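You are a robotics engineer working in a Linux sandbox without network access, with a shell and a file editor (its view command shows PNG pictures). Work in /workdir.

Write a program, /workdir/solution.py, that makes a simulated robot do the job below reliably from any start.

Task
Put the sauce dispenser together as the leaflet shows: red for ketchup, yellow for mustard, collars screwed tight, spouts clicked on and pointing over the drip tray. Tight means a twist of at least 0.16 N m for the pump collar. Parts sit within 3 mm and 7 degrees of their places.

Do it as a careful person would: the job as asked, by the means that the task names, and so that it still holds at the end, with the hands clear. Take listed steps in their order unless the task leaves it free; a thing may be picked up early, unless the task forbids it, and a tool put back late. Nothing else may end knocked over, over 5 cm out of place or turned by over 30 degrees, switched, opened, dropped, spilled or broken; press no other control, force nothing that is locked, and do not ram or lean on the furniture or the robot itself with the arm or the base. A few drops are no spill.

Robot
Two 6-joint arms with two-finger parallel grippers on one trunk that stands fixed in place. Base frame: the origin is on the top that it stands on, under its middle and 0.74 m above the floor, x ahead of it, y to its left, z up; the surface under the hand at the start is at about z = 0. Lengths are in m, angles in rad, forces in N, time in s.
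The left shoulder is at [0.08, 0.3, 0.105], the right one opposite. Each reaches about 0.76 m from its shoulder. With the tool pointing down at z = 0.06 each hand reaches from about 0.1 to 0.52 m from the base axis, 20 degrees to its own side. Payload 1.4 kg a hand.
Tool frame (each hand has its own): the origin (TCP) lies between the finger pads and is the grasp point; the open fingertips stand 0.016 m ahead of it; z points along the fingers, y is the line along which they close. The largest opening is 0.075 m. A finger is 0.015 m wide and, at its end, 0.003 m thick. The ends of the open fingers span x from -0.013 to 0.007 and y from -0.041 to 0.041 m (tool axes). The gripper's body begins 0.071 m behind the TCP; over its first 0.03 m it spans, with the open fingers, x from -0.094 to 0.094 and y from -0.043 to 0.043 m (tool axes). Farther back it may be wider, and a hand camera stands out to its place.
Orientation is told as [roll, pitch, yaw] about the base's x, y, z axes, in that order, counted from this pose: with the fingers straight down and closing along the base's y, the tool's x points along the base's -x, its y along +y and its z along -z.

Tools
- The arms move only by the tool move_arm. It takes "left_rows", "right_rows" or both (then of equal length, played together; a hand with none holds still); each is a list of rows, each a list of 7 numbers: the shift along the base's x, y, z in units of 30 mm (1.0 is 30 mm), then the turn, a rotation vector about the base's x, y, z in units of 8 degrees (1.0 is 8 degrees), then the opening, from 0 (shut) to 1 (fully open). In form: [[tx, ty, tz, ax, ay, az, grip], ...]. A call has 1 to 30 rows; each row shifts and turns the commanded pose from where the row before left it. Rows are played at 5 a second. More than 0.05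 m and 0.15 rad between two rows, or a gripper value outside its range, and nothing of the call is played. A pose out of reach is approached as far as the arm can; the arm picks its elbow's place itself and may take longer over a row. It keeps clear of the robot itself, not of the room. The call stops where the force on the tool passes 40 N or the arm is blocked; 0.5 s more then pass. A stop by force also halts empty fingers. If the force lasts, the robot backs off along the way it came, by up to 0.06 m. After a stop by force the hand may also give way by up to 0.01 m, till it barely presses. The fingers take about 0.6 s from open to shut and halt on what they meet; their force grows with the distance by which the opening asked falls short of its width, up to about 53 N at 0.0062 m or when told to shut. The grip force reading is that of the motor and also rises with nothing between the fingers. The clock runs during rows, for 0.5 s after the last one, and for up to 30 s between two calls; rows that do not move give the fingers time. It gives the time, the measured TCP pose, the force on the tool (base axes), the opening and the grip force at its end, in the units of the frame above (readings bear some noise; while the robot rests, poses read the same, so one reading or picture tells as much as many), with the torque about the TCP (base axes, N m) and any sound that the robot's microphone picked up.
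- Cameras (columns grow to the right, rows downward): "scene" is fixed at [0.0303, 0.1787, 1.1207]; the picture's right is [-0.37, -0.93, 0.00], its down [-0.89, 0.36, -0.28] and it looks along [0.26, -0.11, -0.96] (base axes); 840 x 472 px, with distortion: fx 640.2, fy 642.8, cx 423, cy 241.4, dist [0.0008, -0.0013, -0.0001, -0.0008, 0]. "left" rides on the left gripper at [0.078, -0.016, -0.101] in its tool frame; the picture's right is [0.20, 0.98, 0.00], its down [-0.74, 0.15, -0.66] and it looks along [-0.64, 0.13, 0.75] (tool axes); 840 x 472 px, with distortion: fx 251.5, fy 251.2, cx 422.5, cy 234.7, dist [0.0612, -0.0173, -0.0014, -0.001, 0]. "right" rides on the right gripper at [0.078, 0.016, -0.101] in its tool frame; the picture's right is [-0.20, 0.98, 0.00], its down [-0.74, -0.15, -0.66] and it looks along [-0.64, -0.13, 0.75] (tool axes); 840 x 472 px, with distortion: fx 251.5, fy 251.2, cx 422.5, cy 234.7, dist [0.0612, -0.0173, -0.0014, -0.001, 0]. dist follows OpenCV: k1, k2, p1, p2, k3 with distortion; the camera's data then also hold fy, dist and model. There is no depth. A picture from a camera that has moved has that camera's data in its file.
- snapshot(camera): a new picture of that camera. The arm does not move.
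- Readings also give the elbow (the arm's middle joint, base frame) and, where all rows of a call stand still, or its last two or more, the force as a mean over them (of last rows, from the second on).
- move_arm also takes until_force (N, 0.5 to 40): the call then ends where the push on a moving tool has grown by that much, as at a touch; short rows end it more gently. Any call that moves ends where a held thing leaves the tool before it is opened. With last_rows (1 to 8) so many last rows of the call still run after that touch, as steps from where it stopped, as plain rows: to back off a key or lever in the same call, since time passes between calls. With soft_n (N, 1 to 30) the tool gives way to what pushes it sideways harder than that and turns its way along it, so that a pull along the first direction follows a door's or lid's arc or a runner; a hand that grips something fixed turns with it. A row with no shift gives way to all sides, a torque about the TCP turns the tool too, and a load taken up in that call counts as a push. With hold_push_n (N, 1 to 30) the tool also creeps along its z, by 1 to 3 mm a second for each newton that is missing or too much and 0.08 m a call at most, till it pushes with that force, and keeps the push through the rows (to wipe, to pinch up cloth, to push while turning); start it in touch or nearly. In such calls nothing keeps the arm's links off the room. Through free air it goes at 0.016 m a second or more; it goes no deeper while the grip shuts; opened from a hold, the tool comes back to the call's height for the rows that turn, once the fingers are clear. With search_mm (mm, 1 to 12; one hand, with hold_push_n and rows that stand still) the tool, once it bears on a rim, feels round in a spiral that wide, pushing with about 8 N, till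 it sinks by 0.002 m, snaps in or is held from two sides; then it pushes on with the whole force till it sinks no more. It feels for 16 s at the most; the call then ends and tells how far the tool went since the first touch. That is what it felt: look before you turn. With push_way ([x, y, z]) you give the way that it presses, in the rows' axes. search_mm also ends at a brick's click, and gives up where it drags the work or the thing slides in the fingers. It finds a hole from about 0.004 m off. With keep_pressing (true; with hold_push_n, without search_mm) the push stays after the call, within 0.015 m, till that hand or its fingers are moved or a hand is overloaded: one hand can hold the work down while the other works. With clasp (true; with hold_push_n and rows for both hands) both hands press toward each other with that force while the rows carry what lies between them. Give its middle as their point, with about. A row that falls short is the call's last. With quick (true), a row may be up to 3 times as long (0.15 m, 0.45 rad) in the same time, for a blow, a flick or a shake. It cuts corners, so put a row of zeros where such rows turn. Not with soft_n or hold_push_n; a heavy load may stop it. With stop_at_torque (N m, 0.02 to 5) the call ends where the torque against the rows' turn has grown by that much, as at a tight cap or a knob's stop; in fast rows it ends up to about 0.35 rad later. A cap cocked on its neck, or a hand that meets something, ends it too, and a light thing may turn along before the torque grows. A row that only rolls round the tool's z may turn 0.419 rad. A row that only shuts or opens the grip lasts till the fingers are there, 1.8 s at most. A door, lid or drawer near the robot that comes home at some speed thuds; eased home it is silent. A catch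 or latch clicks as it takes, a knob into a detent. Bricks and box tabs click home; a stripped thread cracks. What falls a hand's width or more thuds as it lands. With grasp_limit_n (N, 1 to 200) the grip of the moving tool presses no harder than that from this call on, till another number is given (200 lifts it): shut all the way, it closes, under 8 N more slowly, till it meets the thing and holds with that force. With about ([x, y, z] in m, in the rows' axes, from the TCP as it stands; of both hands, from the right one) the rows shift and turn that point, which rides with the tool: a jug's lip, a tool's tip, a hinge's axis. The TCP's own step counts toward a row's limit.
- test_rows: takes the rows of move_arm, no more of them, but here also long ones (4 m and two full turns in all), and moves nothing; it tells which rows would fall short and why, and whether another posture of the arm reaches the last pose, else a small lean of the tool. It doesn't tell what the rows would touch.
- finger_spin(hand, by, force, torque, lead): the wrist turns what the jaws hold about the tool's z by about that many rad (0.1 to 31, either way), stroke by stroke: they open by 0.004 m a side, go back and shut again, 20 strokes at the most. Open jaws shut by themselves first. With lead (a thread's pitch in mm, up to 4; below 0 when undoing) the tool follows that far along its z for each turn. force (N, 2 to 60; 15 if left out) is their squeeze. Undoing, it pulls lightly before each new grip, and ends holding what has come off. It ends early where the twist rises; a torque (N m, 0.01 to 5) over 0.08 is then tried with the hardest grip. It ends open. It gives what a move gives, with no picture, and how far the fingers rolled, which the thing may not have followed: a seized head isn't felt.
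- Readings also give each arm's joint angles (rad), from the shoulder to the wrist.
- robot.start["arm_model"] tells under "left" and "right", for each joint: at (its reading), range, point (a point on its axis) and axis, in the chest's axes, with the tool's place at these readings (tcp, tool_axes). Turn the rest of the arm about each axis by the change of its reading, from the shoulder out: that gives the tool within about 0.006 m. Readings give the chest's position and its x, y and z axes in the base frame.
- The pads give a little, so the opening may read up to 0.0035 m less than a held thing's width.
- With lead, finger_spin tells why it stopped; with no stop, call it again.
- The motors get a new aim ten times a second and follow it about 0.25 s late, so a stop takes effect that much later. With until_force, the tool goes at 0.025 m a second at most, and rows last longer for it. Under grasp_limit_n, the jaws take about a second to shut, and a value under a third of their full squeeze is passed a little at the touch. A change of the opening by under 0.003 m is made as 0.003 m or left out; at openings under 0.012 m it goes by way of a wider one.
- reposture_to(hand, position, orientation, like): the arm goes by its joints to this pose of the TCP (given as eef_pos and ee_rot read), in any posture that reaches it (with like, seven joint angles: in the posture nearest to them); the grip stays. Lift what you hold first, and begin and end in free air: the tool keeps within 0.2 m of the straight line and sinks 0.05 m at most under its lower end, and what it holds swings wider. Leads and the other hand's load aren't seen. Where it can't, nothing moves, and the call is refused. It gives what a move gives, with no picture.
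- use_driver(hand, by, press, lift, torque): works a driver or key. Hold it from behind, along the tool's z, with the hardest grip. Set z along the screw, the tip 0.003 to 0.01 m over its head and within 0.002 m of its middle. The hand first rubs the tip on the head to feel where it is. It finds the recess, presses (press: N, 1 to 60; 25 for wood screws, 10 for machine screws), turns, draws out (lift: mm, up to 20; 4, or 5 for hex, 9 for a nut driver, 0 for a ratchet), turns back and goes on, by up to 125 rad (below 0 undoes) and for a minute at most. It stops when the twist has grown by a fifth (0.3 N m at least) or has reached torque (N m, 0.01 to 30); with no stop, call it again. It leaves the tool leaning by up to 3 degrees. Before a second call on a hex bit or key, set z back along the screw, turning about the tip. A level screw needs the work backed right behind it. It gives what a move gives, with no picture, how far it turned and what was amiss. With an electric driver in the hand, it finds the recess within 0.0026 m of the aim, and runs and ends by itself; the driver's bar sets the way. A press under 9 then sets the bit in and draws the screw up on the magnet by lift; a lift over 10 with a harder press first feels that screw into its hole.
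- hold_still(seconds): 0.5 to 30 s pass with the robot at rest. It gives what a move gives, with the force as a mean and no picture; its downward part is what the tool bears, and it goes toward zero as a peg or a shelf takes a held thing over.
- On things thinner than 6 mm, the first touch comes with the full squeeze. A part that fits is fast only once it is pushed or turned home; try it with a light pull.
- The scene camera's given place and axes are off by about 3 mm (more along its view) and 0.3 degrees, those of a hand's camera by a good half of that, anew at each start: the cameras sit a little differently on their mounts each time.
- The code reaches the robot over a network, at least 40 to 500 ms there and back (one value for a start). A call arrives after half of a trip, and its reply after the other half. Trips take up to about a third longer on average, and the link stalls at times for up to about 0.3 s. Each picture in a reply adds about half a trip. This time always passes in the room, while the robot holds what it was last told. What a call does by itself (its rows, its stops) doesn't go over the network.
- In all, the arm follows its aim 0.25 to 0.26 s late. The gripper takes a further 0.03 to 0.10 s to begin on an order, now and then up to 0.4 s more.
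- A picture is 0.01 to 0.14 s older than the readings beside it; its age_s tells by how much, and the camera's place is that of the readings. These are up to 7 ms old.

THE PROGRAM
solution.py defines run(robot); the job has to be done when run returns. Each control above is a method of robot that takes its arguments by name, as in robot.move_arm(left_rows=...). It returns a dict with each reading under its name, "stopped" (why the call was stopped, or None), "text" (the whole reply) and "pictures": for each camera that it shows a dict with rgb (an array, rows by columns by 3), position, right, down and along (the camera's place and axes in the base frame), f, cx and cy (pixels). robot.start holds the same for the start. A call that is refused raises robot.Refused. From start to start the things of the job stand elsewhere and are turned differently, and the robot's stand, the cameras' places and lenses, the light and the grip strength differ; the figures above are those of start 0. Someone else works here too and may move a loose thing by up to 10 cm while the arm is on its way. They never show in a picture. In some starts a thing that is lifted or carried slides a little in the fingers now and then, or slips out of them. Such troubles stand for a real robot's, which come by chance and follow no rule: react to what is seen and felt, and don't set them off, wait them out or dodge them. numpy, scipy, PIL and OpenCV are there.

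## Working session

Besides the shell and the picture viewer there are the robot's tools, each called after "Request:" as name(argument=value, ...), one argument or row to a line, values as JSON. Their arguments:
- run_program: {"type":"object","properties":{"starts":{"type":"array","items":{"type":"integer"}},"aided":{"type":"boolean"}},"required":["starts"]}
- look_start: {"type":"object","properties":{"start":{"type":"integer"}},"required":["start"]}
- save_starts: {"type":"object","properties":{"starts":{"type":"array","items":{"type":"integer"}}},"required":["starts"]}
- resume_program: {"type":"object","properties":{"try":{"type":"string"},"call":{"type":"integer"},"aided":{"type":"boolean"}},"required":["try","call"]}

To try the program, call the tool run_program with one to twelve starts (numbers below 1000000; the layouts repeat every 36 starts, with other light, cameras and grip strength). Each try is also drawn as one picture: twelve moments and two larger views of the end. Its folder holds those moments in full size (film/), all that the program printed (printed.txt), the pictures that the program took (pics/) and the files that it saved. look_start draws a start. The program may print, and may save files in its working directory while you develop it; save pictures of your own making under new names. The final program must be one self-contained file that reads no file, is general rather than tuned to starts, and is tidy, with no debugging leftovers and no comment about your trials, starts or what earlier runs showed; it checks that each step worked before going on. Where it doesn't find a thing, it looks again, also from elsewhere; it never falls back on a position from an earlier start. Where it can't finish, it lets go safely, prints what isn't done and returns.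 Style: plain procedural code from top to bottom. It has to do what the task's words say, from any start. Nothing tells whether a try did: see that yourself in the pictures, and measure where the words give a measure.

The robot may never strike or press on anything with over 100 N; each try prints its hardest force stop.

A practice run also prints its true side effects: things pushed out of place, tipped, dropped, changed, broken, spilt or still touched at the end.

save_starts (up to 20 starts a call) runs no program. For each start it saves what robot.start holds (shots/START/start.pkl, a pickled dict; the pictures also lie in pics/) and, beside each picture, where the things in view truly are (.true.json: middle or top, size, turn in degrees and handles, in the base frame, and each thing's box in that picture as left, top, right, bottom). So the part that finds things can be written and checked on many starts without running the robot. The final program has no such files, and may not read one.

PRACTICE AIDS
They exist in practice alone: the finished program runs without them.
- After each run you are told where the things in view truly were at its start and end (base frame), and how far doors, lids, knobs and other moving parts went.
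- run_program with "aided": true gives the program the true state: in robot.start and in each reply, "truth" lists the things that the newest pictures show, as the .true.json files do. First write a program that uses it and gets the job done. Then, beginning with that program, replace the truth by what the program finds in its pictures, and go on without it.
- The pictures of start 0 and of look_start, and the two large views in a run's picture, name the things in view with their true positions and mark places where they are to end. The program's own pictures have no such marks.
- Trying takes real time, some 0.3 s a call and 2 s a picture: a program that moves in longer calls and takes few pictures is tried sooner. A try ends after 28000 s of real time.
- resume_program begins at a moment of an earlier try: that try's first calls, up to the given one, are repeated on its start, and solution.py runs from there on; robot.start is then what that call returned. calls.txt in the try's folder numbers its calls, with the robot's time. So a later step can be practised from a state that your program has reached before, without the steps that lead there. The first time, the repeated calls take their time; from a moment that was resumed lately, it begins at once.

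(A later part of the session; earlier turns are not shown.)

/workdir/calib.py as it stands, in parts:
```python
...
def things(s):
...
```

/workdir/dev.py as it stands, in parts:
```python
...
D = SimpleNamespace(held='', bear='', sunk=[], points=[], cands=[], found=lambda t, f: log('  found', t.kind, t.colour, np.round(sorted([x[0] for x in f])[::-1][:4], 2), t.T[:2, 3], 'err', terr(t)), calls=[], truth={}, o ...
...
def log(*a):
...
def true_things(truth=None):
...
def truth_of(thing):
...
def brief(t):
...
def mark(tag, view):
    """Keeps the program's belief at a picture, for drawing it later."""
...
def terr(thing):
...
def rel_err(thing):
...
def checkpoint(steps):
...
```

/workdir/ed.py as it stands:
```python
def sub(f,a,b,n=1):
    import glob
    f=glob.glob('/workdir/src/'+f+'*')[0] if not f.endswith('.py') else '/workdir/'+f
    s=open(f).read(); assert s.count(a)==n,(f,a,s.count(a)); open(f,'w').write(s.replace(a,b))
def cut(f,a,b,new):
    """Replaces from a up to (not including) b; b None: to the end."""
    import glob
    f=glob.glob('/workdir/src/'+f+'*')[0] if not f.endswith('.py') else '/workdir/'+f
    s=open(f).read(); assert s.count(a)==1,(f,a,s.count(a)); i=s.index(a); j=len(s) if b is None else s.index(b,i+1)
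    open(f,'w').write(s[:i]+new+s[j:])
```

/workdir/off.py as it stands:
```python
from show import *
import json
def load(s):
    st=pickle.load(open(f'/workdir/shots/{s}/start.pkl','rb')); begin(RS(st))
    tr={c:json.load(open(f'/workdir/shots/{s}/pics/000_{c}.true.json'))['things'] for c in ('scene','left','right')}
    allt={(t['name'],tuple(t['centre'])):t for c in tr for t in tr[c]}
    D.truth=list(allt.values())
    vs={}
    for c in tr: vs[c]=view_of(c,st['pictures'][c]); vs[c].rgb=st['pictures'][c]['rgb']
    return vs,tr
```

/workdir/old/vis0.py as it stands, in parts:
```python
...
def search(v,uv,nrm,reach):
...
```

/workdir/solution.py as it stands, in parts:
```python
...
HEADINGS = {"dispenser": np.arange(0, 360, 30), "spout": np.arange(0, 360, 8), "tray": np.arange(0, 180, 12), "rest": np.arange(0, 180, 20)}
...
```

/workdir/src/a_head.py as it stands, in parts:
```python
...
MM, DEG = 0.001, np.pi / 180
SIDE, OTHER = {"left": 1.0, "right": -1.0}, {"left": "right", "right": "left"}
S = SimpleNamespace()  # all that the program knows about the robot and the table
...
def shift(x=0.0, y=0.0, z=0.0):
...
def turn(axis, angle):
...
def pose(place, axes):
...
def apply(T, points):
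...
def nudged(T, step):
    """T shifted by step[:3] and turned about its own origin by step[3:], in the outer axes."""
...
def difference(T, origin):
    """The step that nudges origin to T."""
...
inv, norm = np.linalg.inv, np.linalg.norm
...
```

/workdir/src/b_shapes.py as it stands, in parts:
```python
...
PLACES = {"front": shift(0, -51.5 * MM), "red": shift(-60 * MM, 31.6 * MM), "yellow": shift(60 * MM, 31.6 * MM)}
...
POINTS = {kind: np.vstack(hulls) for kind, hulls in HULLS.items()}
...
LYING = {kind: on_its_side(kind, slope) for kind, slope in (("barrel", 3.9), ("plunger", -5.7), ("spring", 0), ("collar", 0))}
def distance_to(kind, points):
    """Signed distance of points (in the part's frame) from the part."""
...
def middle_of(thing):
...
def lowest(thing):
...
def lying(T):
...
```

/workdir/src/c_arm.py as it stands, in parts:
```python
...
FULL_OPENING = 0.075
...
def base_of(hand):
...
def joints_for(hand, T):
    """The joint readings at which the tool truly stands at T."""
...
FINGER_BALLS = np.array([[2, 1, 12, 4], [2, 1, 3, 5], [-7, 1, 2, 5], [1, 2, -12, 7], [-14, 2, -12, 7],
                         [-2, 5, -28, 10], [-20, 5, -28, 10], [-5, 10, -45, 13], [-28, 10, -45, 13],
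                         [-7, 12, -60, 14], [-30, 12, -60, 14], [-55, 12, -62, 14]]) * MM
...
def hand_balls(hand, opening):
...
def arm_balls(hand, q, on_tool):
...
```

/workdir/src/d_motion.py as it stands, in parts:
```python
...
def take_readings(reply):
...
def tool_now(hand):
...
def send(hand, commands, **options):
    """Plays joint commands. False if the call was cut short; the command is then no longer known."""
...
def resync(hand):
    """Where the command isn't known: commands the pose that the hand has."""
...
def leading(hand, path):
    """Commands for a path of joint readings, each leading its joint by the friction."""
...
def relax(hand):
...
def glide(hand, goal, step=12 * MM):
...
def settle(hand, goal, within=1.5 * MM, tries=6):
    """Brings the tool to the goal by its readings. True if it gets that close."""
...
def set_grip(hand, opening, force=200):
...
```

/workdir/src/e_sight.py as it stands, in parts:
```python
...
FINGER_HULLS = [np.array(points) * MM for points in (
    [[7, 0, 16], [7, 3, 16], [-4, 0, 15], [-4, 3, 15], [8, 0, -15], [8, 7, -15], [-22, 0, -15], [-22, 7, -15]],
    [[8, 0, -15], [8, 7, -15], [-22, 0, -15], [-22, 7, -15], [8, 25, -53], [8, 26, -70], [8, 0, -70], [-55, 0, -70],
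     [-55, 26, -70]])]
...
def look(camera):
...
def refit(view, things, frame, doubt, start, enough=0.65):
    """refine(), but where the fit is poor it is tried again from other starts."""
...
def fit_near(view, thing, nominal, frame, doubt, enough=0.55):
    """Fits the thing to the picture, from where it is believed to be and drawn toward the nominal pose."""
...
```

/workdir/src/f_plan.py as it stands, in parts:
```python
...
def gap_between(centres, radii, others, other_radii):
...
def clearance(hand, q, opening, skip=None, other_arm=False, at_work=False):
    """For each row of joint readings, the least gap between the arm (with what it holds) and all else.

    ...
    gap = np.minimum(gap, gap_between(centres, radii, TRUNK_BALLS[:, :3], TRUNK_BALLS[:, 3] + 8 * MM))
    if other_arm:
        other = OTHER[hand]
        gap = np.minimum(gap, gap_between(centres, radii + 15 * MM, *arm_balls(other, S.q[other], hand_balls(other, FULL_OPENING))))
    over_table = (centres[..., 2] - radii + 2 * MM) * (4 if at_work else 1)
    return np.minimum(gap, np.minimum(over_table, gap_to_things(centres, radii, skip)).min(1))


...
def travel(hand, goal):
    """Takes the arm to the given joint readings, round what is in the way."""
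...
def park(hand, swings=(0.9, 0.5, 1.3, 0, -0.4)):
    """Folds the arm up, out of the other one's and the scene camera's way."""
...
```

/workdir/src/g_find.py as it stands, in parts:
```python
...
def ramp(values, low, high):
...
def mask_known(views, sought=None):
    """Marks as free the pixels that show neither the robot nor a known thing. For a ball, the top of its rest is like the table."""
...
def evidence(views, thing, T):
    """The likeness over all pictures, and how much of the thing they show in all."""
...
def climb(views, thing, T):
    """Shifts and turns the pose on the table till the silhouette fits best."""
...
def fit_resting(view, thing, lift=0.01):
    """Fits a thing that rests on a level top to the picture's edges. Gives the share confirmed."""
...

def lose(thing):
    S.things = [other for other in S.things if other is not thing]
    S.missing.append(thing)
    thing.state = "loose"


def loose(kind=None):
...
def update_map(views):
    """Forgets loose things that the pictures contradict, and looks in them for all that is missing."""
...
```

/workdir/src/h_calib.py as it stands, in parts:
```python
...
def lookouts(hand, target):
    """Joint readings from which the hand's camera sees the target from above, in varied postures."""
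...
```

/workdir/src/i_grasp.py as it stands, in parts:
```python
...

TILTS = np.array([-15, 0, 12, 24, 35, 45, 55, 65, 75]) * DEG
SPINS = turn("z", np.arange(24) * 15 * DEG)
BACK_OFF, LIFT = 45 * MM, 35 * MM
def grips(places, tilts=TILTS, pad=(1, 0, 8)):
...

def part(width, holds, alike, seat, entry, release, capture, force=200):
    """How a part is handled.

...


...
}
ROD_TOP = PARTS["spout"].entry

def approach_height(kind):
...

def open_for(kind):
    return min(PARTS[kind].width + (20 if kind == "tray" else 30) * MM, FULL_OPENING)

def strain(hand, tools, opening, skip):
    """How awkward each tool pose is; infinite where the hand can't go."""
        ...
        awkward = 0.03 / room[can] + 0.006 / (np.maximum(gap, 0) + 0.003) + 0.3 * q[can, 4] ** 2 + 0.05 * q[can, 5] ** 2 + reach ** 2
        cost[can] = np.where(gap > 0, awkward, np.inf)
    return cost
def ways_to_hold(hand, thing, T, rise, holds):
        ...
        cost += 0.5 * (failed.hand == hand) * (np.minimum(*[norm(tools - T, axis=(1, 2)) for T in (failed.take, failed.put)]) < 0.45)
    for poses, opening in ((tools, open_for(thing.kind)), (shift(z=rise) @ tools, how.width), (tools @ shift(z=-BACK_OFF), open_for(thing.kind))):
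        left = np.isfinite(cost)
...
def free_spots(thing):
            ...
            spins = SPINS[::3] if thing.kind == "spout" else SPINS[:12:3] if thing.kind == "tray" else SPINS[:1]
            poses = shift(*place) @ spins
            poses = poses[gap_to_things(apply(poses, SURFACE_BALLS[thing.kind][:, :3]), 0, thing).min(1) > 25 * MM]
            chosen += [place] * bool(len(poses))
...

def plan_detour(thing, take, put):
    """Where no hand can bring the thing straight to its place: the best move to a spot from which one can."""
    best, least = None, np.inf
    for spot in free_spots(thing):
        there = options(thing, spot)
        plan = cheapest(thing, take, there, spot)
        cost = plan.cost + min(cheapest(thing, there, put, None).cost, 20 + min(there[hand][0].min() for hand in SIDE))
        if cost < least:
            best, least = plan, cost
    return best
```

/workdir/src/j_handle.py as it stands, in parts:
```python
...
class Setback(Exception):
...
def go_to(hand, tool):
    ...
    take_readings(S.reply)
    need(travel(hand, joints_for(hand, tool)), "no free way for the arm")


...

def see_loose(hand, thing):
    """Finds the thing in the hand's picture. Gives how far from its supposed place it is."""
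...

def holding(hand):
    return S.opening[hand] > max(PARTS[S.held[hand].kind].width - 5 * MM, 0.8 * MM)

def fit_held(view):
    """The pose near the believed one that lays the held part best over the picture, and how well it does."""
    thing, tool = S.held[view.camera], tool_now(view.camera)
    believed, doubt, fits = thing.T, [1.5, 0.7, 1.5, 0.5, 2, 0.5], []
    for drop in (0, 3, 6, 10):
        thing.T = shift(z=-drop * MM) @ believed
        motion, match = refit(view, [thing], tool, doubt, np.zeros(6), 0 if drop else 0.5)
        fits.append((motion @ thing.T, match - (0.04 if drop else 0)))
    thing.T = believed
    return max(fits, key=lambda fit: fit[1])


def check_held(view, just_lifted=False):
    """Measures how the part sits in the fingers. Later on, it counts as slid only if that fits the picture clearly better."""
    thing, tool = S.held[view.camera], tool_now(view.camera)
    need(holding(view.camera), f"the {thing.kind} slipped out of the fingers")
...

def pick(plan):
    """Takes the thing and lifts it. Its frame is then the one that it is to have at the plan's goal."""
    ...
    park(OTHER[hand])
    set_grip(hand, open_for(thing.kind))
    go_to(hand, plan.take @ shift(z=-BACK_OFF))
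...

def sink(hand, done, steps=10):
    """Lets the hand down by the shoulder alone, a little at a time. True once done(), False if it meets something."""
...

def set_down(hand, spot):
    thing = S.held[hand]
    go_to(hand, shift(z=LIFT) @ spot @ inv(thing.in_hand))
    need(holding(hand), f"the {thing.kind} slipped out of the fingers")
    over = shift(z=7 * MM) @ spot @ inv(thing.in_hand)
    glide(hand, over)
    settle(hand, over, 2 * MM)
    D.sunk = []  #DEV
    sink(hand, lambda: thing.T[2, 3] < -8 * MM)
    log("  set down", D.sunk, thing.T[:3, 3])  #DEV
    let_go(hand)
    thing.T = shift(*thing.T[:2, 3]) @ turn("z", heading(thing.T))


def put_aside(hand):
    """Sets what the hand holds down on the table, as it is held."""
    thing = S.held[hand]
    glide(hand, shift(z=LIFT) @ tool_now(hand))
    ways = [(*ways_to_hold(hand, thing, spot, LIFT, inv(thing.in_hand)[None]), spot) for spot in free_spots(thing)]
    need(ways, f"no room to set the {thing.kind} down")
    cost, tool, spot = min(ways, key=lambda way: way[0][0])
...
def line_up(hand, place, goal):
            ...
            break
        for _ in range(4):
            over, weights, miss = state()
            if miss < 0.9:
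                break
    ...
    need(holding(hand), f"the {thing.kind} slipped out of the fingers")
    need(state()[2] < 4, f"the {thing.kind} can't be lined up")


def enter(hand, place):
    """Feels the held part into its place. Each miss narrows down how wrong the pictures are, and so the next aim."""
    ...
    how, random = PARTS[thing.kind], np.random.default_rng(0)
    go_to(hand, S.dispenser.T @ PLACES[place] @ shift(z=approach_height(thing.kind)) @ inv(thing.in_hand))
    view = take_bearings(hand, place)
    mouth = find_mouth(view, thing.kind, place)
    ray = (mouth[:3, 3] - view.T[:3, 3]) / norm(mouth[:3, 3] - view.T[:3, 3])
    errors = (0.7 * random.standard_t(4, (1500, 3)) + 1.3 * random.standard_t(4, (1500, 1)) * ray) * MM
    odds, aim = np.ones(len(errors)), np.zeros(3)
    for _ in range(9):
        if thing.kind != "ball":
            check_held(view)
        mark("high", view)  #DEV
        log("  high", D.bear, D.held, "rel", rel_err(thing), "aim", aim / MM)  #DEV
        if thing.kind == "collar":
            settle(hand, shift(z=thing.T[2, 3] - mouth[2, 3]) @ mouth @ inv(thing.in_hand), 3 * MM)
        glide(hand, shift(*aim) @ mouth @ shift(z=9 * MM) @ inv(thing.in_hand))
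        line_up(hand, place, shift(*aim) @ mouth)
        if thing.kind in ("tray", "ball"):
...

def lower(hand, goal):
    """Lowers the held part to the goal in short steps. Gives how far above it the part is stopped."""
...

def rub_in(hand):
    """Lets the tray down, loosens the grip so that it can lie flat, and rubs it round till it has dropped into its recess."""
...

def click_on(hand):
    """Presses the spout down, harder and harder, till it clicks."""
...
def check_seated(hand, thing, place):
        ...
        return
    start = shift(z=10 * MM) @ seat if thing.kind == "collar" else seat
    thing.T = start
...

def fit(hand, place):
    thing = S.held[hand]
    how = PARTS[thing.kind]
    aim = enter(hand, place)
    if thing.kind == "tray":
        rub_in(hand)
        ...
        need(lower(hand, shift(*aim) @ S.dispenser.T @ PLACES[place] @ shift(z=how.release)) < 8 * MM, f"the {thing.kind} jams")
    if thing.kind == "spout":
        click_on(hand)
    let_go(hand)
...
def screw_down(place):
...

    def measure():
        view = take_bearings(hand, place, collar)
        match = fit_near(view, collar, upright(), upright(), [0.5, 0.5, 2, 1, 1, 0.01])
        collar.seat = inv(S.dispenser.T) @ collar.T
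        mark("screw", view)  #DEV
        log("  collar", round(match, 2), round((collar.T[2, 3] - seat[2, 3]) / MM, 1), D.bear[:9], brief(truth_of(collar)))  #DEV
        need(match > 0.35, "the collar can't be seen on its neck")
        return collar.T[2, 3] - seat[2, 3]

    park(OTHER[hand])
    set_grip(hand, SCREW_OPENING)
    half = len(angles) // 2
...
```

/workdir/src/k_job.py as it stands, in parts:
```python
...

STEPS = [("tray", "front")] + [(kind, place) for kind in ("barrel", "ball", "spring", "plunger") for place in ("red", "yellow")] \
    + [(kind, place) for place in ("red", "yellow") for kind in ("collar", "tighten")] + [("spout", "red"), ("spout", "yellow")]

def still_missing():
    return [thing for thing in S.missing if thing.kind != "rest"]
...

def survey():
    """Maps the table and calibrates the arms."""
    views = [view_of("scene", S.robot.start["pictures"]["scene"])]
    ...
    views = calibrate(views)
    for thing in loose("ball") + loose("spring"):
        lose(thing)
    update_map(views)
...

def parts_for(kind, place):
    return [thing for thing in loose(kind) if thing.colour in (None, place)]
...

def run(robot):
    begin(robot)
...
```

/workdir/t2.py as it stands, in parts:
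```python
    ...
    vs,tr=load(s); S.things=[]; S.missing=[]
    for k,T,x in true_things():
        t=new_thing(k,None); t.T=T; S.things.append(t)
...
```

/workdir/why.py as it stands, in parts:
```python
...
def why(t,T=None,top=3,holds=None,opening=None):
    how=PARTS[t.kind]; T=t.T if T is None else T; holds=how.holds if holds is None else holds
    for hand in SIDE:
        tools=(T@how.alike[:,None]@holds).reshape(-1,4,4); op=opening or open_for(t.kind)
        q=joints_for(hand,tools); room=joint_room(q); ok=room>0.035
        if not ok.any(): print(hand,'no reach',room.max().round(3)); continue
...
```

```bash
cd /workdir && cat > t.py <<'E'
from ed import *
# ---- planner
cut('i','TILTS = np.array','SPINS = turn','TILTS = np.array([-55, -45, -35, -15, 0, 12, 24, 35, 45, 55, 65, 70, 75]) * DEG\n')
cut('i','def part(width','ROD_TOP =','''def part(kind, width, holds, alike, seat, entry, release, capture, force=200, slop=(1.5, 0.7, 1.5, 0.5, 2, 0.01), room=30):
    """How a part is handled.

    holds: tool poses in its frame. alike: the turns that leave it as it is.
    seat, entry, release: the height of its foot when it is home, where it meets its place, and where it is let go.
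    capture: how far off it may be and still go in. slop: how it may shift and turn in the grip.
    room: by how much the fingers open beyond its width.
    """
    others = hand_balls("left", width * MM)[2 * len(FINGER_BALLS):]
    holds = holds[(distance_to(kind, apply(holds, others[:, :3])) - others[:, 3]).min(1) > 0]
    return kind, SimpleNamespace(width=width * MM, opening=min((width + room) * MM, FULL_OPENING), holds=holds, alike=alike,
                                 seat=seat * MM, entry=entry * MM, release=release * MM, capture=capture * MM, force=force, slop=slop)


TRAY_HOLDS = grips([shift(0, -23 * MM, 19 * MM) @ spin @ shift(x * MM) for spin in SPINS[::12] for x in (-30, -45, -65, -82)]
                   + [shift(93 * MM, 0, 19 * MM) @ spin for spin in SPINS[6::12]], TILTS[3:])
SPOUT_HOLDS = grips(shift(z=14 * MM) @ turn("z", np.add.outer([90, 270], [0, -20, 20, -40, 40]) * DEG), TILTS[2:])
SPOUT_HOLDS = SPOUT_HOLDS[distance_to("spout", apply(SPOUT_HOLDS, hand_balls("left", 36 * MM)[:, :3])).min(1) > 1.5 * MM]
BALL_TURNS = (SPINS[:, None] @ shift(z=9.5 * MM) @ turn("y", -TILTS[2:]) @ shift(z=-9.5 * MM)).reshape(-1, 4, 4)
PARTS = dict([
    part("tray", 2, TRAY_HOLDS, SPINS[::12], 4, 17, 5, 2.5, slop=(1.5, 0.7, 1.5, 2, 2, 0.7), room=20),
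    part("barrel", 36, grips(shift(z=93 * MM)), SPINS, 29, 104, 31, 2.4),
    part("ball", 19, grips(shift(z=9.5 * MM), np.zeros(1), (1, 0, 9.5)), BALL_TURNS, 33.5, 124, 128, 4, force=25, room=22),
    part("spring", 26, grips(shift(z=32 * MM)), SPINS, 55, 126, 108, 1.1, slop=(3, 1.5, 3, 1, 1, 0.01)),
    part("plunger", 13, grips(shift(z=68 * MM)), SPINS, 95, 126, 97, 2.4),
    part("collar", 47.4, grips(shift(z=34 * MM)), SPINS, 92, 139, 102, 2.2),
    part("spout", 34, SPOUT_HOLDS, SPINS[:1], 163, 175, 164, 1.5, slop=(1.5, 0.7, 1.5, 0.5, 2, 2)),
])
FLANGE_TOP = 108 * MM
''')
cut('i','def open_for','def strain','')
sub('i','''        cost[can] = np.where(gap > 0, awkward, np.inf)''','''        cost[can] = np.where(gap > -4 * MM, awkward + 4 * ramp(-gap, 0, 4 * MM), np.inf)''')
sub('i','''((tools, open_for(thing.kind)), (shift(z=rise) @ tools, how.width), (tools @ shift(z=-BACK_OFF), open_for(thing.kind)))''','''((tools, how.opening), (shift(z=rise) @ tools, how.width), (tools @ shift(z=-BACK_OFF), how.opening))''')
sub('i','''            poses = shift(*place) @ spins
''','''            poses = shift(*place) @ (np.r_[spins, SPINS[::4] @ LYING[thing.kind]] if lying(thing.T) else spins)
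''')
cut('i','def plan_detour',None,'''def plan_detour(thing, take, put):
    """The best move to a spot on the table from which a hand can bring the thing to its place. Its cost counts both moves."""
    plans = []
    for spot in free_spots(thing):
        there = options(thing, spot)
        plans.append(cheapest(thing, take, there, spot))
        plans[-1].cost += 1 + min(cheapest(thing, there, put, None).cost, 20 + min(there[hand][0].min() for hand in SIDE))
    return plans


def plan_move(things, place):
    """The best plan to bring one of the things to the place, or on its way there."""
    kind = things[0].kind
    goal = S.dispenser.T @ PLACES[place] @ shift(z=PARTS[kind].release)
    ways = [(thing, options(thing, thing.T), options(thing, goal, approach_height(kind) - PARTS[kind].release)) for thing in things]
    plans = [cheapest(*way, goal) for way in ways]
    if min(plan.cost for plan in plans) > 6:
        plans += [plan for way in ways for plan in plan_detour(*way)]
    plan = min(plans, key=lambda plan: plan.cost)
    plan.direct = plan.goal is goal
    return plan
''')
cut('f','''    if other_arm:
''','    over_table =','''    others, sizes = arm_balls(OTHER[hand], S.q[OTHER[hand]], hand_balls(OTHER[hand], FULL_OPENING))
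    gap = np.minimum(gap, gap_between(centres, radii + 40 * MM, others[:2], sizes[:2]))
    if other_arm:
        gap = np.minimum(gap, gap_between(centres, radii + 25 * MM, others, sizes))
''')
# ---- picking
cut('j','def see_loose','def holding','''def see_loose(hand, thing, lift=1.5):
    """Finds the thing in the hand's picture. Gives how far from its supposed place it is.

    lift: by how many mm the hand's height over the table is in doubt.
    """
    view, before, floor = look(hand), thing.T, lowest(thing)
    if floor > 3.5 * MM and thing.kind != "ball":
        score = match = fit_near(view, thing, before, before, [3, 3, 3, 3, 3, 2 if thing.kind in HEADINGS else 0.01])
    else:
        mask_known([view], thing)
        thing.T = climb([view], thing, before)
        match = fit_resting(view, thing, lift)
        score = evidence([view], thing, thing.T)[0]
        level = shift(z=floor - lowest(thing))
        add_slack(view, level)
        thing.T = level @ thing.T
    log("  loose", thing.kind, round(score, 2), round(match, 2), difference(thing.T, before)[:3] / MM, "err", terr(thing))  #DEV
    mark("loose", view)  #DEV
    if match < 0.3 or (score < 0.2 and match < 0.7):
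        S.ghosts.append((thing.kind, before[:3, 3]))
        thing.may_lie = True
        lose(thing)
        raise Setback(f"the {thing.kind} is no longer where it was")
    return norm(thing.T[:3, 3] - before[:3, 3])


''')
cut('j','def fit_held','def check_held','''def fit_held(view):
    """The pose near the believed one that lays the held part best over the picture, and how well it does."""
    thing, tool = S.held[view.camera], tool_now(view.camera)
    along = np.cross(tool[:3, 1], thing.T[:3, 2])
    grip = pose(tool[:3, 3], np.array([along, tool[:3, 1], np.cross(along, tool[:3, 1])]).T / [norm(along), 1, norm(along)])
    believed, fits = thing.T, []
    for drop in (0, 3, 6, 10):
        thing.T = shift(z=-drop * MM) @ believed
        motion, match = refit(view, [thing], grip, PARTS[thing.kind].slop, np.zeros(6), 0 if drop else 0.5)
        fits.append((motion @ thing.T, match - (0.04 if drop else 0)))
    thing.T = believed
    return max(fits, key=lambda fit: fit[1])


''')
cut('j','def pick(plan)','def sink(','''def touch_table(hand):
    """Feels for the table with the fingertips, and corrects the hand's believed height by it."""
    tips = np.vstack([(FINGER_HULLS[0][:4] + [0, S.opening[hand] / 2, 0]) * [1, side, 1] for side in (-1, 1)])

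    def height():
        return apply(tool_now(hand), tips)[:, 2].min()

    D.sunk = []  #DEV
    if not sink(hand, lambda: height() < -8 * MM) and height() < 5 * MM:
        log("  touched", D.sunk, round(height() / MM, 1), "slack", round(S.slack[hand][2, 3] / MM, 1))  #DEV
        S.slack[hand] = shift(z=-height()) @ S.slack[hand]


def squeezed(hand, thing, hold):
    """The thing's pose in the tool's frame once the pads have centred it and laid it flat."""
    in_hand = inv(tool_now(hand)) @ thing.T
    grip = shift(*(in_hand @ hold)[:3, 3])
    twist = np.cross((in_hand @ hold)[:3, 1], [0, 1, 0]) * (thing.kind != "ball")
    twist -= in_hand[:3, 2] * (twist @ in_hand[:3, 2]) * (thing.kind != "tray")
    return nudged(grip, np.r_[0, -grip[1, 3], 0, twist]) @ inv(grip) @ in_hand


def lift_clear(hand):
    """Lifts what the hand holds off the table, or out of its place in the dispenser."""
    thing = S.held[hand]
    rise = approach_height(thing.kind) - thing.T[2, 3] if lowest(thing) > 20 * MM else 0
    return glide(hand, shift(z=max(rise, LIFT)) @ tool_now(hand))


def pick(plan):
    """Takes the thing and lifts it. Its frame is then the one that it is to have at the plan's goal."""
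    hand, thing, how = plan.hand, plan.thing, PARTS[plan.thing.kind]
    hold, S.plan = inv(thing.T) @ plan.take, plan
    log("PICK", thing.kind, hand, round(plan.cost, 2), "tilt", round(np.arccos(-plan.take[2, 2]) / DEG), round(np.arccos(-plan.put[2, 2]) / DEG), "at", thing.T[:2, 3], "to", plan.goal[:3, 3], "lying" * int(lying(thing.T)))  #DEV
    park(OTHER[hand])
    set_grip(hand, how.opening)
    go_to(hand, plan.take @ shift(z=-BACK_OFF))
    need(see_loose(hand, thing) < 20 * MM, f"the {thing.kind} has been moved")
    settle(hand, thing.T @ hold @ shift(z=-BACK_OFF), 4 * MM)
    need(glide(hand, thing.T @ hold @ shift(z=-3 * MM)), f"the hand can't get to the {thing.kind}")
    feel = thing.kind == "ball" and lowest(thing) < 3.5 * MM
    if feel:
        touch_table(hand)
    need(see_loose(hand, thing, 0.01 if feel else 1.5) < 12 * MM, f"the {thing.kind} has been moved")
    settle(hand, thing.T @ hold)
    log("  miss", difference(thing.T @ hold, tool_now(hand))[:3] / MM)  #DEV
    need(norm(difference(thing.T @ hold, tool_now(hand))[:3]) < 4 * MM, f"the hand can't get to the {thing.kind}")
    set_grip(hand, 0, how.force)
    thing.in_hand, thing.state, S.held[hand] = squeezed(hand, thing, hold), "held", thing
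    need(holding(hand) and S.opening[hand] < how.width + 4 * MM, f"the fingers missed the {thing.kind}")
    lift_clear(hand)
    need(holding(hand), f"the {thing.kind} slipped out of the fingers")
    if thing.kind != "ball":
        check_held(look(hand), just_lifted=True)
    log("  lifted", round(S.opening[hand] / MM, 1), D.held, "err", terr(thing))  #DEV
    thing.in_hand = thing.in_hand @ hold @ inv(plan.put) @ plan.goal
    take_readings(S.reply)


''')
sub('j','set_grip(hand, open_for(thing.kind))','set_grip(hand, PARTS[thing.kind].opening)')
sub('j','''    need(travel(hand, joints_for(hand, tool)), "no free way for the arm")
''','''    arrived = travel(hand, joints_for(hand, tool))
    if S.held[hand]:
        need(holding(hand), f"the {S.held[hand].kind} slipped out of the fingers")
    need(arrived, "no free way for the arm")
''')
cut('j','def set_down','    ways = [(*ways_to_hold','''def set_down(hand, spot):
    thing = S.held[hand]
    go_to(hand, shift(z=LIFT) @ spot @ inv(thing.in_hand))
    if thing.kind != "ball":
        check_held(look(hand))
    over = shift(z=7 * MM) @ spot @ inv(thing.in_hand)
    glide(hand, over)
    settle(hand, over, 2 * MM)
    D.sunk = []  #DEV
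    sink(hand, lambda: lowest(thing) < -8 * MM)
    log("  set down", D.sunk, thing.T[:3, 3])  #DEV
    let_go(hand)
    thing.T = nudged(spot, difference(thing.T, spot) * [1, 1, 0, 0, 0, 1])


def put_aside(hand):
    """Sets what the hand holds down on the table, as it is held."""
    thing = S.held[hand]
    lift_clear(hand)
''')
E
python3 t.py && grep -n "open_for\|fit_standing" src/*.py *.py
```

```text
exp1.py:31:    set_grip(hand, open_for(thing.kind))
exp1.py:51:    set_grip(hand, open_for(thing.kind))
exp_old.py:26:    set_grip(hand, open_for(thing.kind))
exp_old.py:46:    set_grip(hand, open_for(thing.kind))
solution.py:977:def fit_standing(view, thing, lift=0.01):
solution.py:996:            match = fit_standing(max(views, key=lambda view: detail(view, thing)), thing)
solution.py:1229:def open_for(kind):
solution.py:1256:    for poses, opening in ((tools, open_for(thing.kind)), (shift(z=rise) @ tools, how.width), (tools @ shift(z=-BACK_OFF), open_for(thing.kind))):
solution.py:1339:        match = fit_standing(view, thing, 1.5)
solution.py:1390:    set_grip(hand, open_for(thing.kind))
solution.py:1437:    set_grip(hand, open_for(thing.kind))
t.py:34:cut('i','def open_for','def strain','')
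t.py:36:sub('i','''((tools, open_for(thing.kind)), (shift(z=rise) @ tools, how.width), (tools @ shift(z=-BACK_OFF), open_for(thing.kind)))''','''((tools, how.opening), (shift(z=rise) @ tools, how.width), (tools @ shift(z=-BACK_OFF), how.opening))''')
t.py:171:sub('j','set_grip(hand, open_for(thing.kind))','set_grip(hand, PARTS[thing.kind].opening)')
why.py:6:        tools=(T@how.alike[:,None]@holds).reshape(-1,4,4); op=opening or open_for(t.kind)
```

```bash
cd /workdir && grep -l "heard: snap\|snap" runs/*/dbg.txt runs/*/printed.txt 2>/dev/null; for f in $(grep -l "snap" runs/*/dbg.txt); do grep -n -B22 -A4 "snap" $f | cut -c1-170 | sed -E 's/ +/ /g' | head -60; done
```

```text
runs/015_start21/dbg.txt
runs/004_start4/printed.txt
13-[1164 1376s] 4 disp 0.70 te [-0.18 1.854 -1.481] held 0.69 [ 1.334 0.072 -1.046] 0.9 te [-0.095 0.539 1.031] tilt 1
14-[1169 1380s] OFFSET (0, 3, 0) from [-0.481 3.427 2.652] to [0.264 2.955 1.138] [0.9, 0.9, 0.9, 0.8] disp 0.72 te [-0.594 1.779 -1.99 ] held 0.71 [ 1.376 0.091 -1
15-[1174 1384s] 1 disp 0.72 te [-0.506 1.97 -1.427] held 0.72 [ 1.294 0.08 -1.018] 0.8 te [-0.439 0.18 0.955] tilt 0
16-[1179 1389s] OFFSET (0, -3, 0) from [-0.724 -2.532 4.568] to [ 0.11 -3.141 1.022] [0.9, 0.8, 0.8, 0.6] disp 0.71 te [-0.55 2.15 -1.717] held 0.70 [ 1.425 0.00
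17-[1184 1393s] 1 disp 0.72 te [ 0.093 1.936 -1.617] held 0.70 [ 1.356 -0.053 -1.042] 0.9 te [0.11 0.938 0.652] tilt 1
18-[1189 1397s] OFFSET (2, 0, 0) from [0.654 0.505 5.645] to [ 1.869 -0.086 1.226] [1.1, 1.0, 1.0, 0.8] disp 0.69 te [-0.479 1.621 -2.101] held 0.76 [ 1.242 0.094 -0
19-[1194 1401s] 1 disp 0.72 te [-0.375 1.628 -1.471] held 0.71 [ 1.268 0.094 -1.021] 0.8 te [-0.203 0.726 0.351] tilt 0
20-[1197 1404s] OFFSET (-2, 0, 0) from [-2.694 0.745 2.93 ] to [-0.482 -0.557 -8.257] [-2.5, -8.0] disp 0.68 te [-0.636 1.834 -1.359] held 0.72 [ 1.437 0.121 -1.111
21-[1202 1408s] 1 disp 0.72 te [ 0.024 2.11 -1.282] held 0.68 [ 1.421 0.03 -1.085] 1.0 te [0.335 0.445 0.848] tilt 1
22-[1207 1412s] OFFSET (0, 2, 0) from [-1.159 2.498 5.481] to [0.292 1.564 1.294] [0.7, 0.5, 0.5, 0.6] disp 0.73 te [-0.255 1.823 -2.132] held 0.71 [ 1.418 0.063 -1
23-[1214 1418s] 2 disp 0.71 te [-0.474 1.35 -1.098] held 0.71 [ 1.366 0.074 -1.082] 0.9 te [-0.334 0.2 1.397] tilt 0
24-[1219 1422s] OFFSET (0, -2, 0) from [-0.67 -1.334 3.498] to [ 0.432 -1.844 0.919] [0.6, 0.5, 0.5, 0.4] disp 0.69 te [-0.664 1.813 -1.687] held 0.71 [ 1.333 0.05
25-[1224 1426s] 1 disp 0.73 te [-0.677 1.797 -1.855] held 0.69 [ 1.421 0.118 -1.12 ] 1.0 te [-0.113 0.729 0.148] tilt 0
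26-[1228 1430s] OFFSET (0, 0, 0) from [-1.167 0.937 6.27 ] to [ 1.124 -0.57 -7.322] [2.3, -2.6, -7.2] disp 0.69 te [ 0.143 2.216 -1.603] held 0.70 [ 1.48 0.075 -1
27-[1229 1431s] lower [-1.984 0.751 -9.288] [1.2, -0.2, 3.0]
28-[1229 1431s] BLOCKED
29-[1230 1431s] disp 0.69 te [ 0.013 2.125 -1.287] held 0.71 [ 1.488 0.119 -1.138] 1.1 te [0.596 1.098 0.533] tilt 2
30-[1230 1431s] LOWERED ('pump spout', [0.314, 0.129, 0.179], -92.0, 2, [0.162, 0.195])
31-[1232 1433s] PRESS 3 [3.9, -2.1, 5.8] -0.3 ('pump spout', [0.314, 0.13, 0.178], -92.0, 2, [0.162, 0.195]) [[0.095, 0.175], [0.095, 0.175]] disp 0.71 te [-0.448 1.854 
32-[1234 1434s] PRESS 6 [2.0, -1.2, 9.5] -0.5 ('pump spout', [0.314, 0.13, 0.178], -92.0, 2, [0.161, 0.195]) [[0.095, 0.175], [0.095, 0.175]] disp 0.68 te [-1.195 2.079 
33-[1236 1435s] PRESS 9 [1.9, -1.2, 11.0] -0.9 ('pump spout', [0.313, 0.13, 0.177], -92.0, 3, [0.159, 0.195]) [[0.095, 0.175], [0.095, 0.175]] disp 0.68 te [-1.258 2.731
34-[1238 1437s] PRESS 12 [1.1, -1.6, 12.2] -0.7 ('pump spout', [0.313, 0.13, 0.176], -92.0, 4, [0.157, 0.195]) [[0.095, 0.175], [0.095, 0.175]] disp 0.69 te [-1.788 2.37
35:[1239 1437s] NOTE move_arm None heard: snap
36-[1240 1438s] PRESS 16 [2.0, -1.4, 17.7] -1.0 ('pump spout', [0.312, 0.13, 0.176], -92.0, 5, [0.156, 0.195]) [[0.095, 0.175], [0.095, 0.175]] disp 0.67 te [-2.751 3.35
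37-[1242 1439s] PRESS 20 [1.5, -1.3, 19.4] -2.3 ('pump spout', [0.312, 0.131, 0.175], -92.0, 5, [0.155, 0.195]) [[0.095, 0.176], [0.095, 0.175]] disp 0.53 te [-5.691 4.0
38-[1244 1441s] PRESS 20 [1.6, -0.6, 21.6] -0.4 ('pump spout', [0.312, 0.131, 0.175], -92.0, 6, [0.155, 0.196]) [[0.095, 0.176], [0.095, 0.175]] disp 0.70 te [-6.558 5.2
39-[1246 1442s] PRESS 25 [1.6, -1.4, 27.5] -4.0 ('pump spout', [0.312, 0.131, 0.175], -92.0, 6, [0.155, 0.195]) [[0.094, 0.176], [0.095, 0.175]] disp 0.52 te [-7.319 4.8
```

```bash
cd /workdir && cat > t.py <<'E'
from ed import *
sub('i','if lying(thing.T) else spins)','if thing.kind in LYING and lying(thing.T) else spins)')
sub('j','''        for _ in range(4):
            over, weights, miss = state()
''','''        S.synced[hand] &= looks % 3 != 2
        for _ in range(4):
            over, weights, miss = state()
''')
sub('j','need(state()[2] < 4, f"the','need(state()[2] < 3, f"the')
cut('j','def enter(hand','def lower(hand','''def search(hand):
    """Feels round in a spiral till the held part sinks into its hole."""
    take_readings(S.robot.move_arm(**{hand + "_rows": [[0.0] * 6 + [S.grip[hand]]] * 5}, hold_push_n=5, search_mm=7, push_way=[0, 0, -1]))
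    S.command, S.synced = dict(S.q), dict.fromkeys(SIDE, False)


def come_down(hand, place, goal):
    """Takes the held part straight over the goal and lines it up there."""
    thing = S.held[hand]
    if thing.kind == "collar":
        settle(hand, shift(z=thing.T[2, 3] - goal[2, 3]) @ goal @ inv(thing.in_hand), 3 * MM)
    glide(hand, shift(z=9 * MM) @ goal @ inv(thing.in_hand))
    line_up(hand, place, goal)


def enter(hand, place, view, mouth, depth):
    """Feels the held part into the mouth. Each miss narrows down how wrong the pictures are, and so the next aim."""
    thing = S.held[hand]
    capture, random = PARTS[thing.kind].capture, np.random.default_rng(0)
    ray = (mouth[:3, 3] - view.T[:3, 3]) / norm(mouth[:3, 3] - view.T[:3, 3])
    errors = (0.7 * random.standard_t(4, (1500, 3)) + 1.3 * random.standard_t(4, (1500, 1)) * ray) * MM
    odds, aim = np.ones(len(errors)), np.zeros(3)

    def inside():
        return thing.T[2, 3] < mouth[2, 3] + aim[2] - depth

    for _ in range(9):
        log("  high", D.bear, D.held, "rel", rel_err(thing), "aim", aim / MM)  #DEV
        come_down(hand, place, shift(*aim) @ mouth)
        D.sunk = []  #DEV
        above, slope = thing.T[:3, 3] - mouth[:3, 3], sinking_slope(hand)
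        entered = sink(hand, inside)
        met = above + slope * (thing.T[2, 3] - mouth[2, 3] - above[2])
        log("  sunk", entered, D.sunk, (thing.T[:3, 3] - mouth[:3, 3]) / MM, met / MM)  #DEV
        if not entered and thing.kind == "spring":
            search(hand)
            entered = inside()
            log("  searched", entered, (thing.T[:3, 3] - mouth[:3, 3]) / MM, rel_err(thing))  #DEV
        if entered:
            return aim * [1, 1, 0]
        true = met + errors
        odds *= (0.1 + ramp(norm(true[:, :2], axis=1) / capture, 0.6, 1.2)) / (1 + ((true[:, 2] + 0.7 * MM) / (1.5 * MM)) ** 2) ** 2
        chances = (norm(errors[:300, None, :2] - errors[:, :2], axis=2) < capture) @ odds
        aim = -np.r_[errors[chances.argmax(), :2], odds @ errors[:, 2] / odds.sum()]
        glide(hand, shift(z=16 * MM) @ tool_now(hand))
        check_held(take_bearings(hand, place))
    raise Setback(f"the {thing.kind} won't go into its place")


''')
cut('j','def rub_in','def click_on','''def lay_in(hand, place):
    """Dips the tray's far front corner into the recess, slides it into the recess's corner and lays the tray flat."""
    tray, recess = S.held[hand], S.dispenser.T @ PLACES[place]
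    far = -np.sign(inv(tray.in_hand)[0, 3])

    def at(toward_corner, height, dip):
        return recess @ shift(far * toward_corner * MM, -toward_corner * MM, height * MM) @ turn("x", 6 * DEG * dip) @ turn("y", far * 2 * DEG * dip)

    come_down(hand, place, at(-3.5, PARTS["tray"].entry / MM, 1))
    D.sunk = []  #DEV
    sink(hand, lambda: tray.T[2, 3] < 7 * MM)
    log("  sunk", D.sunk, (inv(recess) @ tray.T)[:3, 3] / MM, rel_err(tray))  #DEV
    for start, end in (((-3.5, 11, 1), (5, 8, 1)), ((5, 8, 1), (4, 2, 0)), ((4, 2, 0), (-1, 2, 0))):
        path = joints_for(hand, at(*np.linspace(start, end, 7).T) @ inv(tray.in_hand))
        resync(hand)
        send(hand, leading(hand, path) + push_command(hand, np.zeros(3), 1.5))
        log("  slid", difference(inv(recess) @ tray.T, np.eye(4)) / [MM, MM, MM, DEG, DEG, DEG], S.reply[hand + "_force"])  #DEV
        mark("slid", look(hand)), log("    ", rel_err(tray), brief(truth_of(tray)))  #DEV
    relax(hand)


''')
cut('j','    start = shift(z=10 * MM) @ seat if','def fit(hand','''    thing.T = start = shift(z=9 * MM) @ seat if thing.kind == "collar" else seat
    tilt = 5 if thing.kind == "collar" else 2
    match = fit_near(view, thing, start, start, [1.5, 1.5, 3, tilt, tilt, 2 if thing.kind in HEADINGS else 0.01])
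    off = difference(thing.T, start)
    log("  seated", round(match, 2), off / [MM, MM, MM, DEG, DEG, DEG], D.bear, brief(truth_of(thing)))  #DEV
    mark("seated", view)  #DEV
    rise = (apply(thing.T, POINTS[thing.kind]) - apply(start, POINTS[thing.kind]))[:, 2].max()
    need(match > 0.4 and norm(off[:2]) < 4 * MM and rise < (6 if thing.kind == "collar" else 4) * MM, f"the {thing.kind} isn't in its place")


''')
cut('j','''    aim = enter(hand, place)
''','''    if thing.kind == "spout":
        click_on''','''    go_to(hand, S.dispenser.T @ PLACES[place] @ shift(z=approach_height(thing.kind)) @ inv(thing.in_hand))
    view = take_bearings(hand, place)
    if thing.kind != "ball":
        check_held(view)
    mark("high", view)  #DEV
    if thing.kind == "tray":
        lay_in(hand, place)
    elif thing.kind == "ball":
        come_down(hand, place, S.dispenser.T @ PLACES[place] @ shift(z=how.entry))
    else:
        aim = enter(hand, place, view, find_mouth(view, thing.kind, place), 6.5 * MM)
        if thing.kind == "collar":
            aim = enter(hand, place, view, S.dispenser.T @ PLACES[place] @ shift(z=FLANGE_TOP), 4.5 * MM)
        need(lower(hand, shift(*aim) @ S.dispenser.T @ PLACES[place] @ shift(z=how.release)) < 8 * MM, f"the {thing.kind} jams")
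''')
sub('i','BALL_TURNS, 33.5, 124, 128, 4,','BALL_TURNS, 33.5, 124, 128.5, 4,')
sub('j','''        need(match > 0.35, "the collar can't be seen on its neck")
''','''        if match < 0.35 or collar.T[2, 3] - seat[2, 3] > 15 * MM:
            collar.state = "loose" if collar.seat[2, 3] > 0.097 else "fitted"
            raise Setback("the collar doesn't sit on its neck as it should")
''')
# ---- job
cut('k','STEPS = [','def still_missing','''STEPS = [("tray", "front")] + [(kind, place) for kind in ("barrel", "ball", "spring", "plunger", "collar", "spout")
                               for place in ("red", "yellow")]


''')
cut('k','def parts_for','def run(robot)','''def find_again():
    """Looks for what has gone missing: from above, from near where it was last seen, and all round."""
    views = scene_views()
    for thing in still_missing():
        place = middle_of(thing) * [1, 1, 0]
        hand = min(SIDE, key=lambda hand: abs(norm(place - base_of(hand)) - 0.35))
        S.slack[hand], wanted = np.eye(4), len(views) + 2
        for q in lookouts(hand, place) if thing.may_lie and park(OTHER[hand]) else []:
            if len(views) < wanted and travel(hand, q):
                views.append(look(hand))
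                mark("again", views[-1])  #DEV
    S.ghosts = [ghost for ghost in S.ghosts if sum(kind == ghost[0] and norm(place - ghost[1]) < 0.025 for kind, place in S.ghosts) > 1]
    update_map(views)
    look_around(views)


def bring(kind, place):
    """Picks up a part for the place, by way of a spot on the table if need be. Gives the hand that has it."""
    for _ in range(4):
        update_map([look("scene")])
        if any(thing.kind in (kind, "dispenser") or thing.may_lie for thing in S.missing):
            find_again()
        things = [thing for thing in loose(kind) if thing.colour in (None, place)]
        need(things, f"the {kind} is nowhere to be seen")
        need(all(thing is not S.dispenser for thing in S.missing), "the dispenser is nowhere to be seen")
        S.slack = {hand: np.eye(4) for hand in SIDE}
        plan = plan_move(things, place)
        need(np.isfinite(plan.cost), f"no hand can reach the {kind}")
        pick(plan)
        if plan.direct:
            return plan.hand
        set_down(plan.hand, plan.goal)
    raise Setback(f"no hand can bring the {kind} to its place")


def recover():
    """Leaves both hands empty and clear of things."""
    for hand in SIDE:
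        thing = S.held[hand]
        if thing and holding(hand):
            attempt(put_aside, hand)
        if S.held[hand]:
            let_go(hand)
            thing.may_lie = True
            lose(thing)
        elif clearance(hand, S.q[hand][None], S.opening[hand])[0] < 15 * MM:
            set_grip(hand, S.opening[hand] + 15 * MM * (S.grip[hand] == 0))
            back_off(hand)


def attempt(action, *arguments):
    """True if the action gets done."""
    try:
        action(*arguments)
        return True
    except (Setback, S.robot.Refused, np.linalg.LinAlgError) as trouble:
        print("Setback:", trouble)
        log("SETBACK", trouble)  #DEV
        return False


def do_step(kind, place):
    if not fitted(kind, place):
        fit(bring(kind, place), place)
    if kind == "collar":
        screw_down(place)


def carry_out(kind, place):
    """Does one step. After a setback it is tried again, by preference with another hold."""
    S.failed = []
    for _ in range(8):
        S.plan = None
        if attempt(do_step, kind, place):
            log("DONE", kind, place)  #DEV
            return True
        S.failed += [S.plan] if S.plan else []
        attempt(recover)
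    return False


''')
cut('k','''    try:
        survey()''','    for hand in SIDE:\n        park(hand)\n    print("Not','''    if attempt(survey):
        checkpoint(steps)  #DEV
        while steps and carry_out(*steps[0]):
            steps.pop(0)
            checkpoint(steps)  #DEV
''')
sub('why.py','open_for(t.kind)','how.opening')
E
python3 t.py && python3 build.py dev && sed -n '/^def fit(hand/,/^# ---/p' src/j_handle.py && python3 - <<'E'
from show import *
for k,p in PARTS.items(): print(k,len(p.holds),sorted(set(np.round(np.arctan2(p.holds[:,0,2],-p.holds[:,2,2])/DEG).tolist())) if k not in('tray','spout') else '')
E
```

```text
2187 lines
def fit(hand, place):
    thing = S.held[hand]
    how = PARTS[thing.kind]
    go_to(hand, S.dispenser.T @ PLACES[place] @ shift(z=approach_height(thing.kind)) @ inv(thing.in_hand))
    view = take_bearings(hand, place)
    if thing.kind != "ball":
        check_held(view)
    mark("high", view)  #DEV
    if thing.kind == "tray":
        lay_in(hand, place)
    elif thing.kind == "ball":
        come_down(hand, place, S.dispenser.T @ PLACES[place] @ shift(z=how.entry))
    else:
        aim = enter(hand, place, view, find_mouth(view, thing.kind, place), 6.5 * MM)
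        if thing.kind == "collar":
            aim = enter(hand, place, view, S.dispenser.T @ PLACES[place] @ shift(z=FLANGE_TOP), 4.5 * MM)
        need(lower(hand, shift(*aim) @ S.dispenser.T @ PLACES[place] @ shift(z=how.release)) < 8 * MM, f"the {thing.kind} jams")
    if thing.kind == "spout":
        click_on(hand)
    let_go(hand)
    if thing.kind in SHINY:
        thing.T = S.dispenser.T @ seat_of(thing.kind, place)
    check_seated(hand, thing, place)
    if thing.kind != "collar":
        thing.T = S.dispenser.T @ seat_of(thing.kind, place)
    thing.state, thing.place, thing.seat = "fitted", place, inv(S.dispenser.T) @ thing.T


# ---------------------------------------------------------------- screwing a collar down
tray 100 
barrel 13 [-55.0, -45.0, -35.0, -15.0, 0.0, 12.0, 24.0, 35.0, 45.0, 55.0, 65.0, 70.0, 75.0]
ball 1 [0.0]
spring 13 [-55.0, -45.0, -35.0, -15.0, 0.0, 12.0, 24.0, 35.0, 45.0, 55.0, 65.0, 70.0, 75.0]
plunger 13 [-55.0, -45.0, -35.0, -15.0, 0.0, 12.0, 24.0, 35.0, 45.0, 55.0, 65.0, 70.0, 75.0]
collar 13 [-55.0, -45.0, -35.0, -15.0, 0.0, 12.0, 24.0, 35.0, 45.0, 55.0, 65.0, 70.0, 75.0]
spout 102 
```

```bash
cd /workdir && cat > t.py <<'E'
from ed import *
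cut('j','    def measure():','    park(OTHER[hand])\n    set_grip(hand, SCREW','''    def measure():
        view, before = take_bearings(hand, place, collar), collar.T
        match = fit_near(view, collar, upright(), upright(), [0.5, 0.5, 2, 1, 1, 0.01])
        mark("screw", view)  #DEV
        log("  collar", round(match, 2), round((collar.T[2, 3] - seat[2, 3]) / MM, 1), D.bear[:9], brief(truth_of(collar)))  #DEV
        collar.T = collar.T if match > 0.35 else before
        collar.seat = inv(S.dispenser.T) @ collar.T
        need(match > 0.35, "the collar can't be seen on its neck")
        return collar.T[2, 3] - seat[2, 3]

''')
sub('g','''def lose(thing):
    S.things = [other for other in S.things if other is not thing]
    S.missing.append(thing)
    thing.state = "loose"
''','''def lose(thing, may_lie=True):
    S.things = [other for other in S.things if other is not thing]
    S.missing.append(thing)
    thing.state, thing.may_lie = "loose", may_lie
''')
sub('j','''        thing.may_lie = True
''','')
sub('k','''            thing.may_lie = True
''','')
sub('k','''loose("spring"):
        lose(thing)''','''loose("spring"):
        lose(thing, may_lie=False)''')
cut('k','    S.ghosts = [ghost for','        need(all(thing is not S.dispenser for thing in S.missing), "the dispenser is nowhere to be seen")\n        S.slack','''    update_map(views)
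    look_around(views)
    return views


def parts_for(kind, place):
    return [thing for thing in loose(kind) if thing.colour in (None, place)]


def bring(kind, place):
    """Picks up a part for the place, by way of a spot on the table if need be. Gives the hand that has it."""
    for _ in range(4):
        views = [look("scene")]
        update_map(views)
        if any(thing.kind in (kind, "dispenser") for thing in S.missing):
            views = find_again()
        if not parts_for(kind, place):
            S.ghosts = []
            update_map(views)
        need(parts_for(kind, place), f"the {kind} is nowhere to be seen")
''')
sub('k','plan = plan_move(things, place)','plan = plan_move(parts_for(kind, place), place)')
sub('t2.py',"for k,T,x in true_things():","for k,T,x in true_things():")
E
python3 t.py && python3 build.py dev && (timeout 550 python3 t2.py $(seq 0 17) > /tmp/a.txt & timeout 550 python3 t2.py $(seq 18 35) > /tmp/b.txt; wait); cat /tmp/a.txt /tmp/b.txt
```

```text
2191 lines
0
1
2
3; d:tra; d:spo
4
5; d:spo
6
7; tray@0.78,0.31 take inf put 0.8; d:spo
8; d:spo
9
10
11
12; collar@0.83,0.36 take inf put 0.7; d:spo
13; d:spo
14; d:spo
15
16
17; spring@0.48,0.03 take inf put 0.7; d:spo
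[0.06]
18
19; d:spo
20
21; d:spo
22; d:spo
23; d:spo
24; d:spo
25; tray@0.78,0.19 take inf put 1.0; spout@0.59,0.01 take inf put 0.7; d:spo
26; d:spo
27; d:spo; d:spo
28
29; d:spo
30
31
32; d:spo
33; d:spo; d:spo
34; d:spo
35
[0.06]
```

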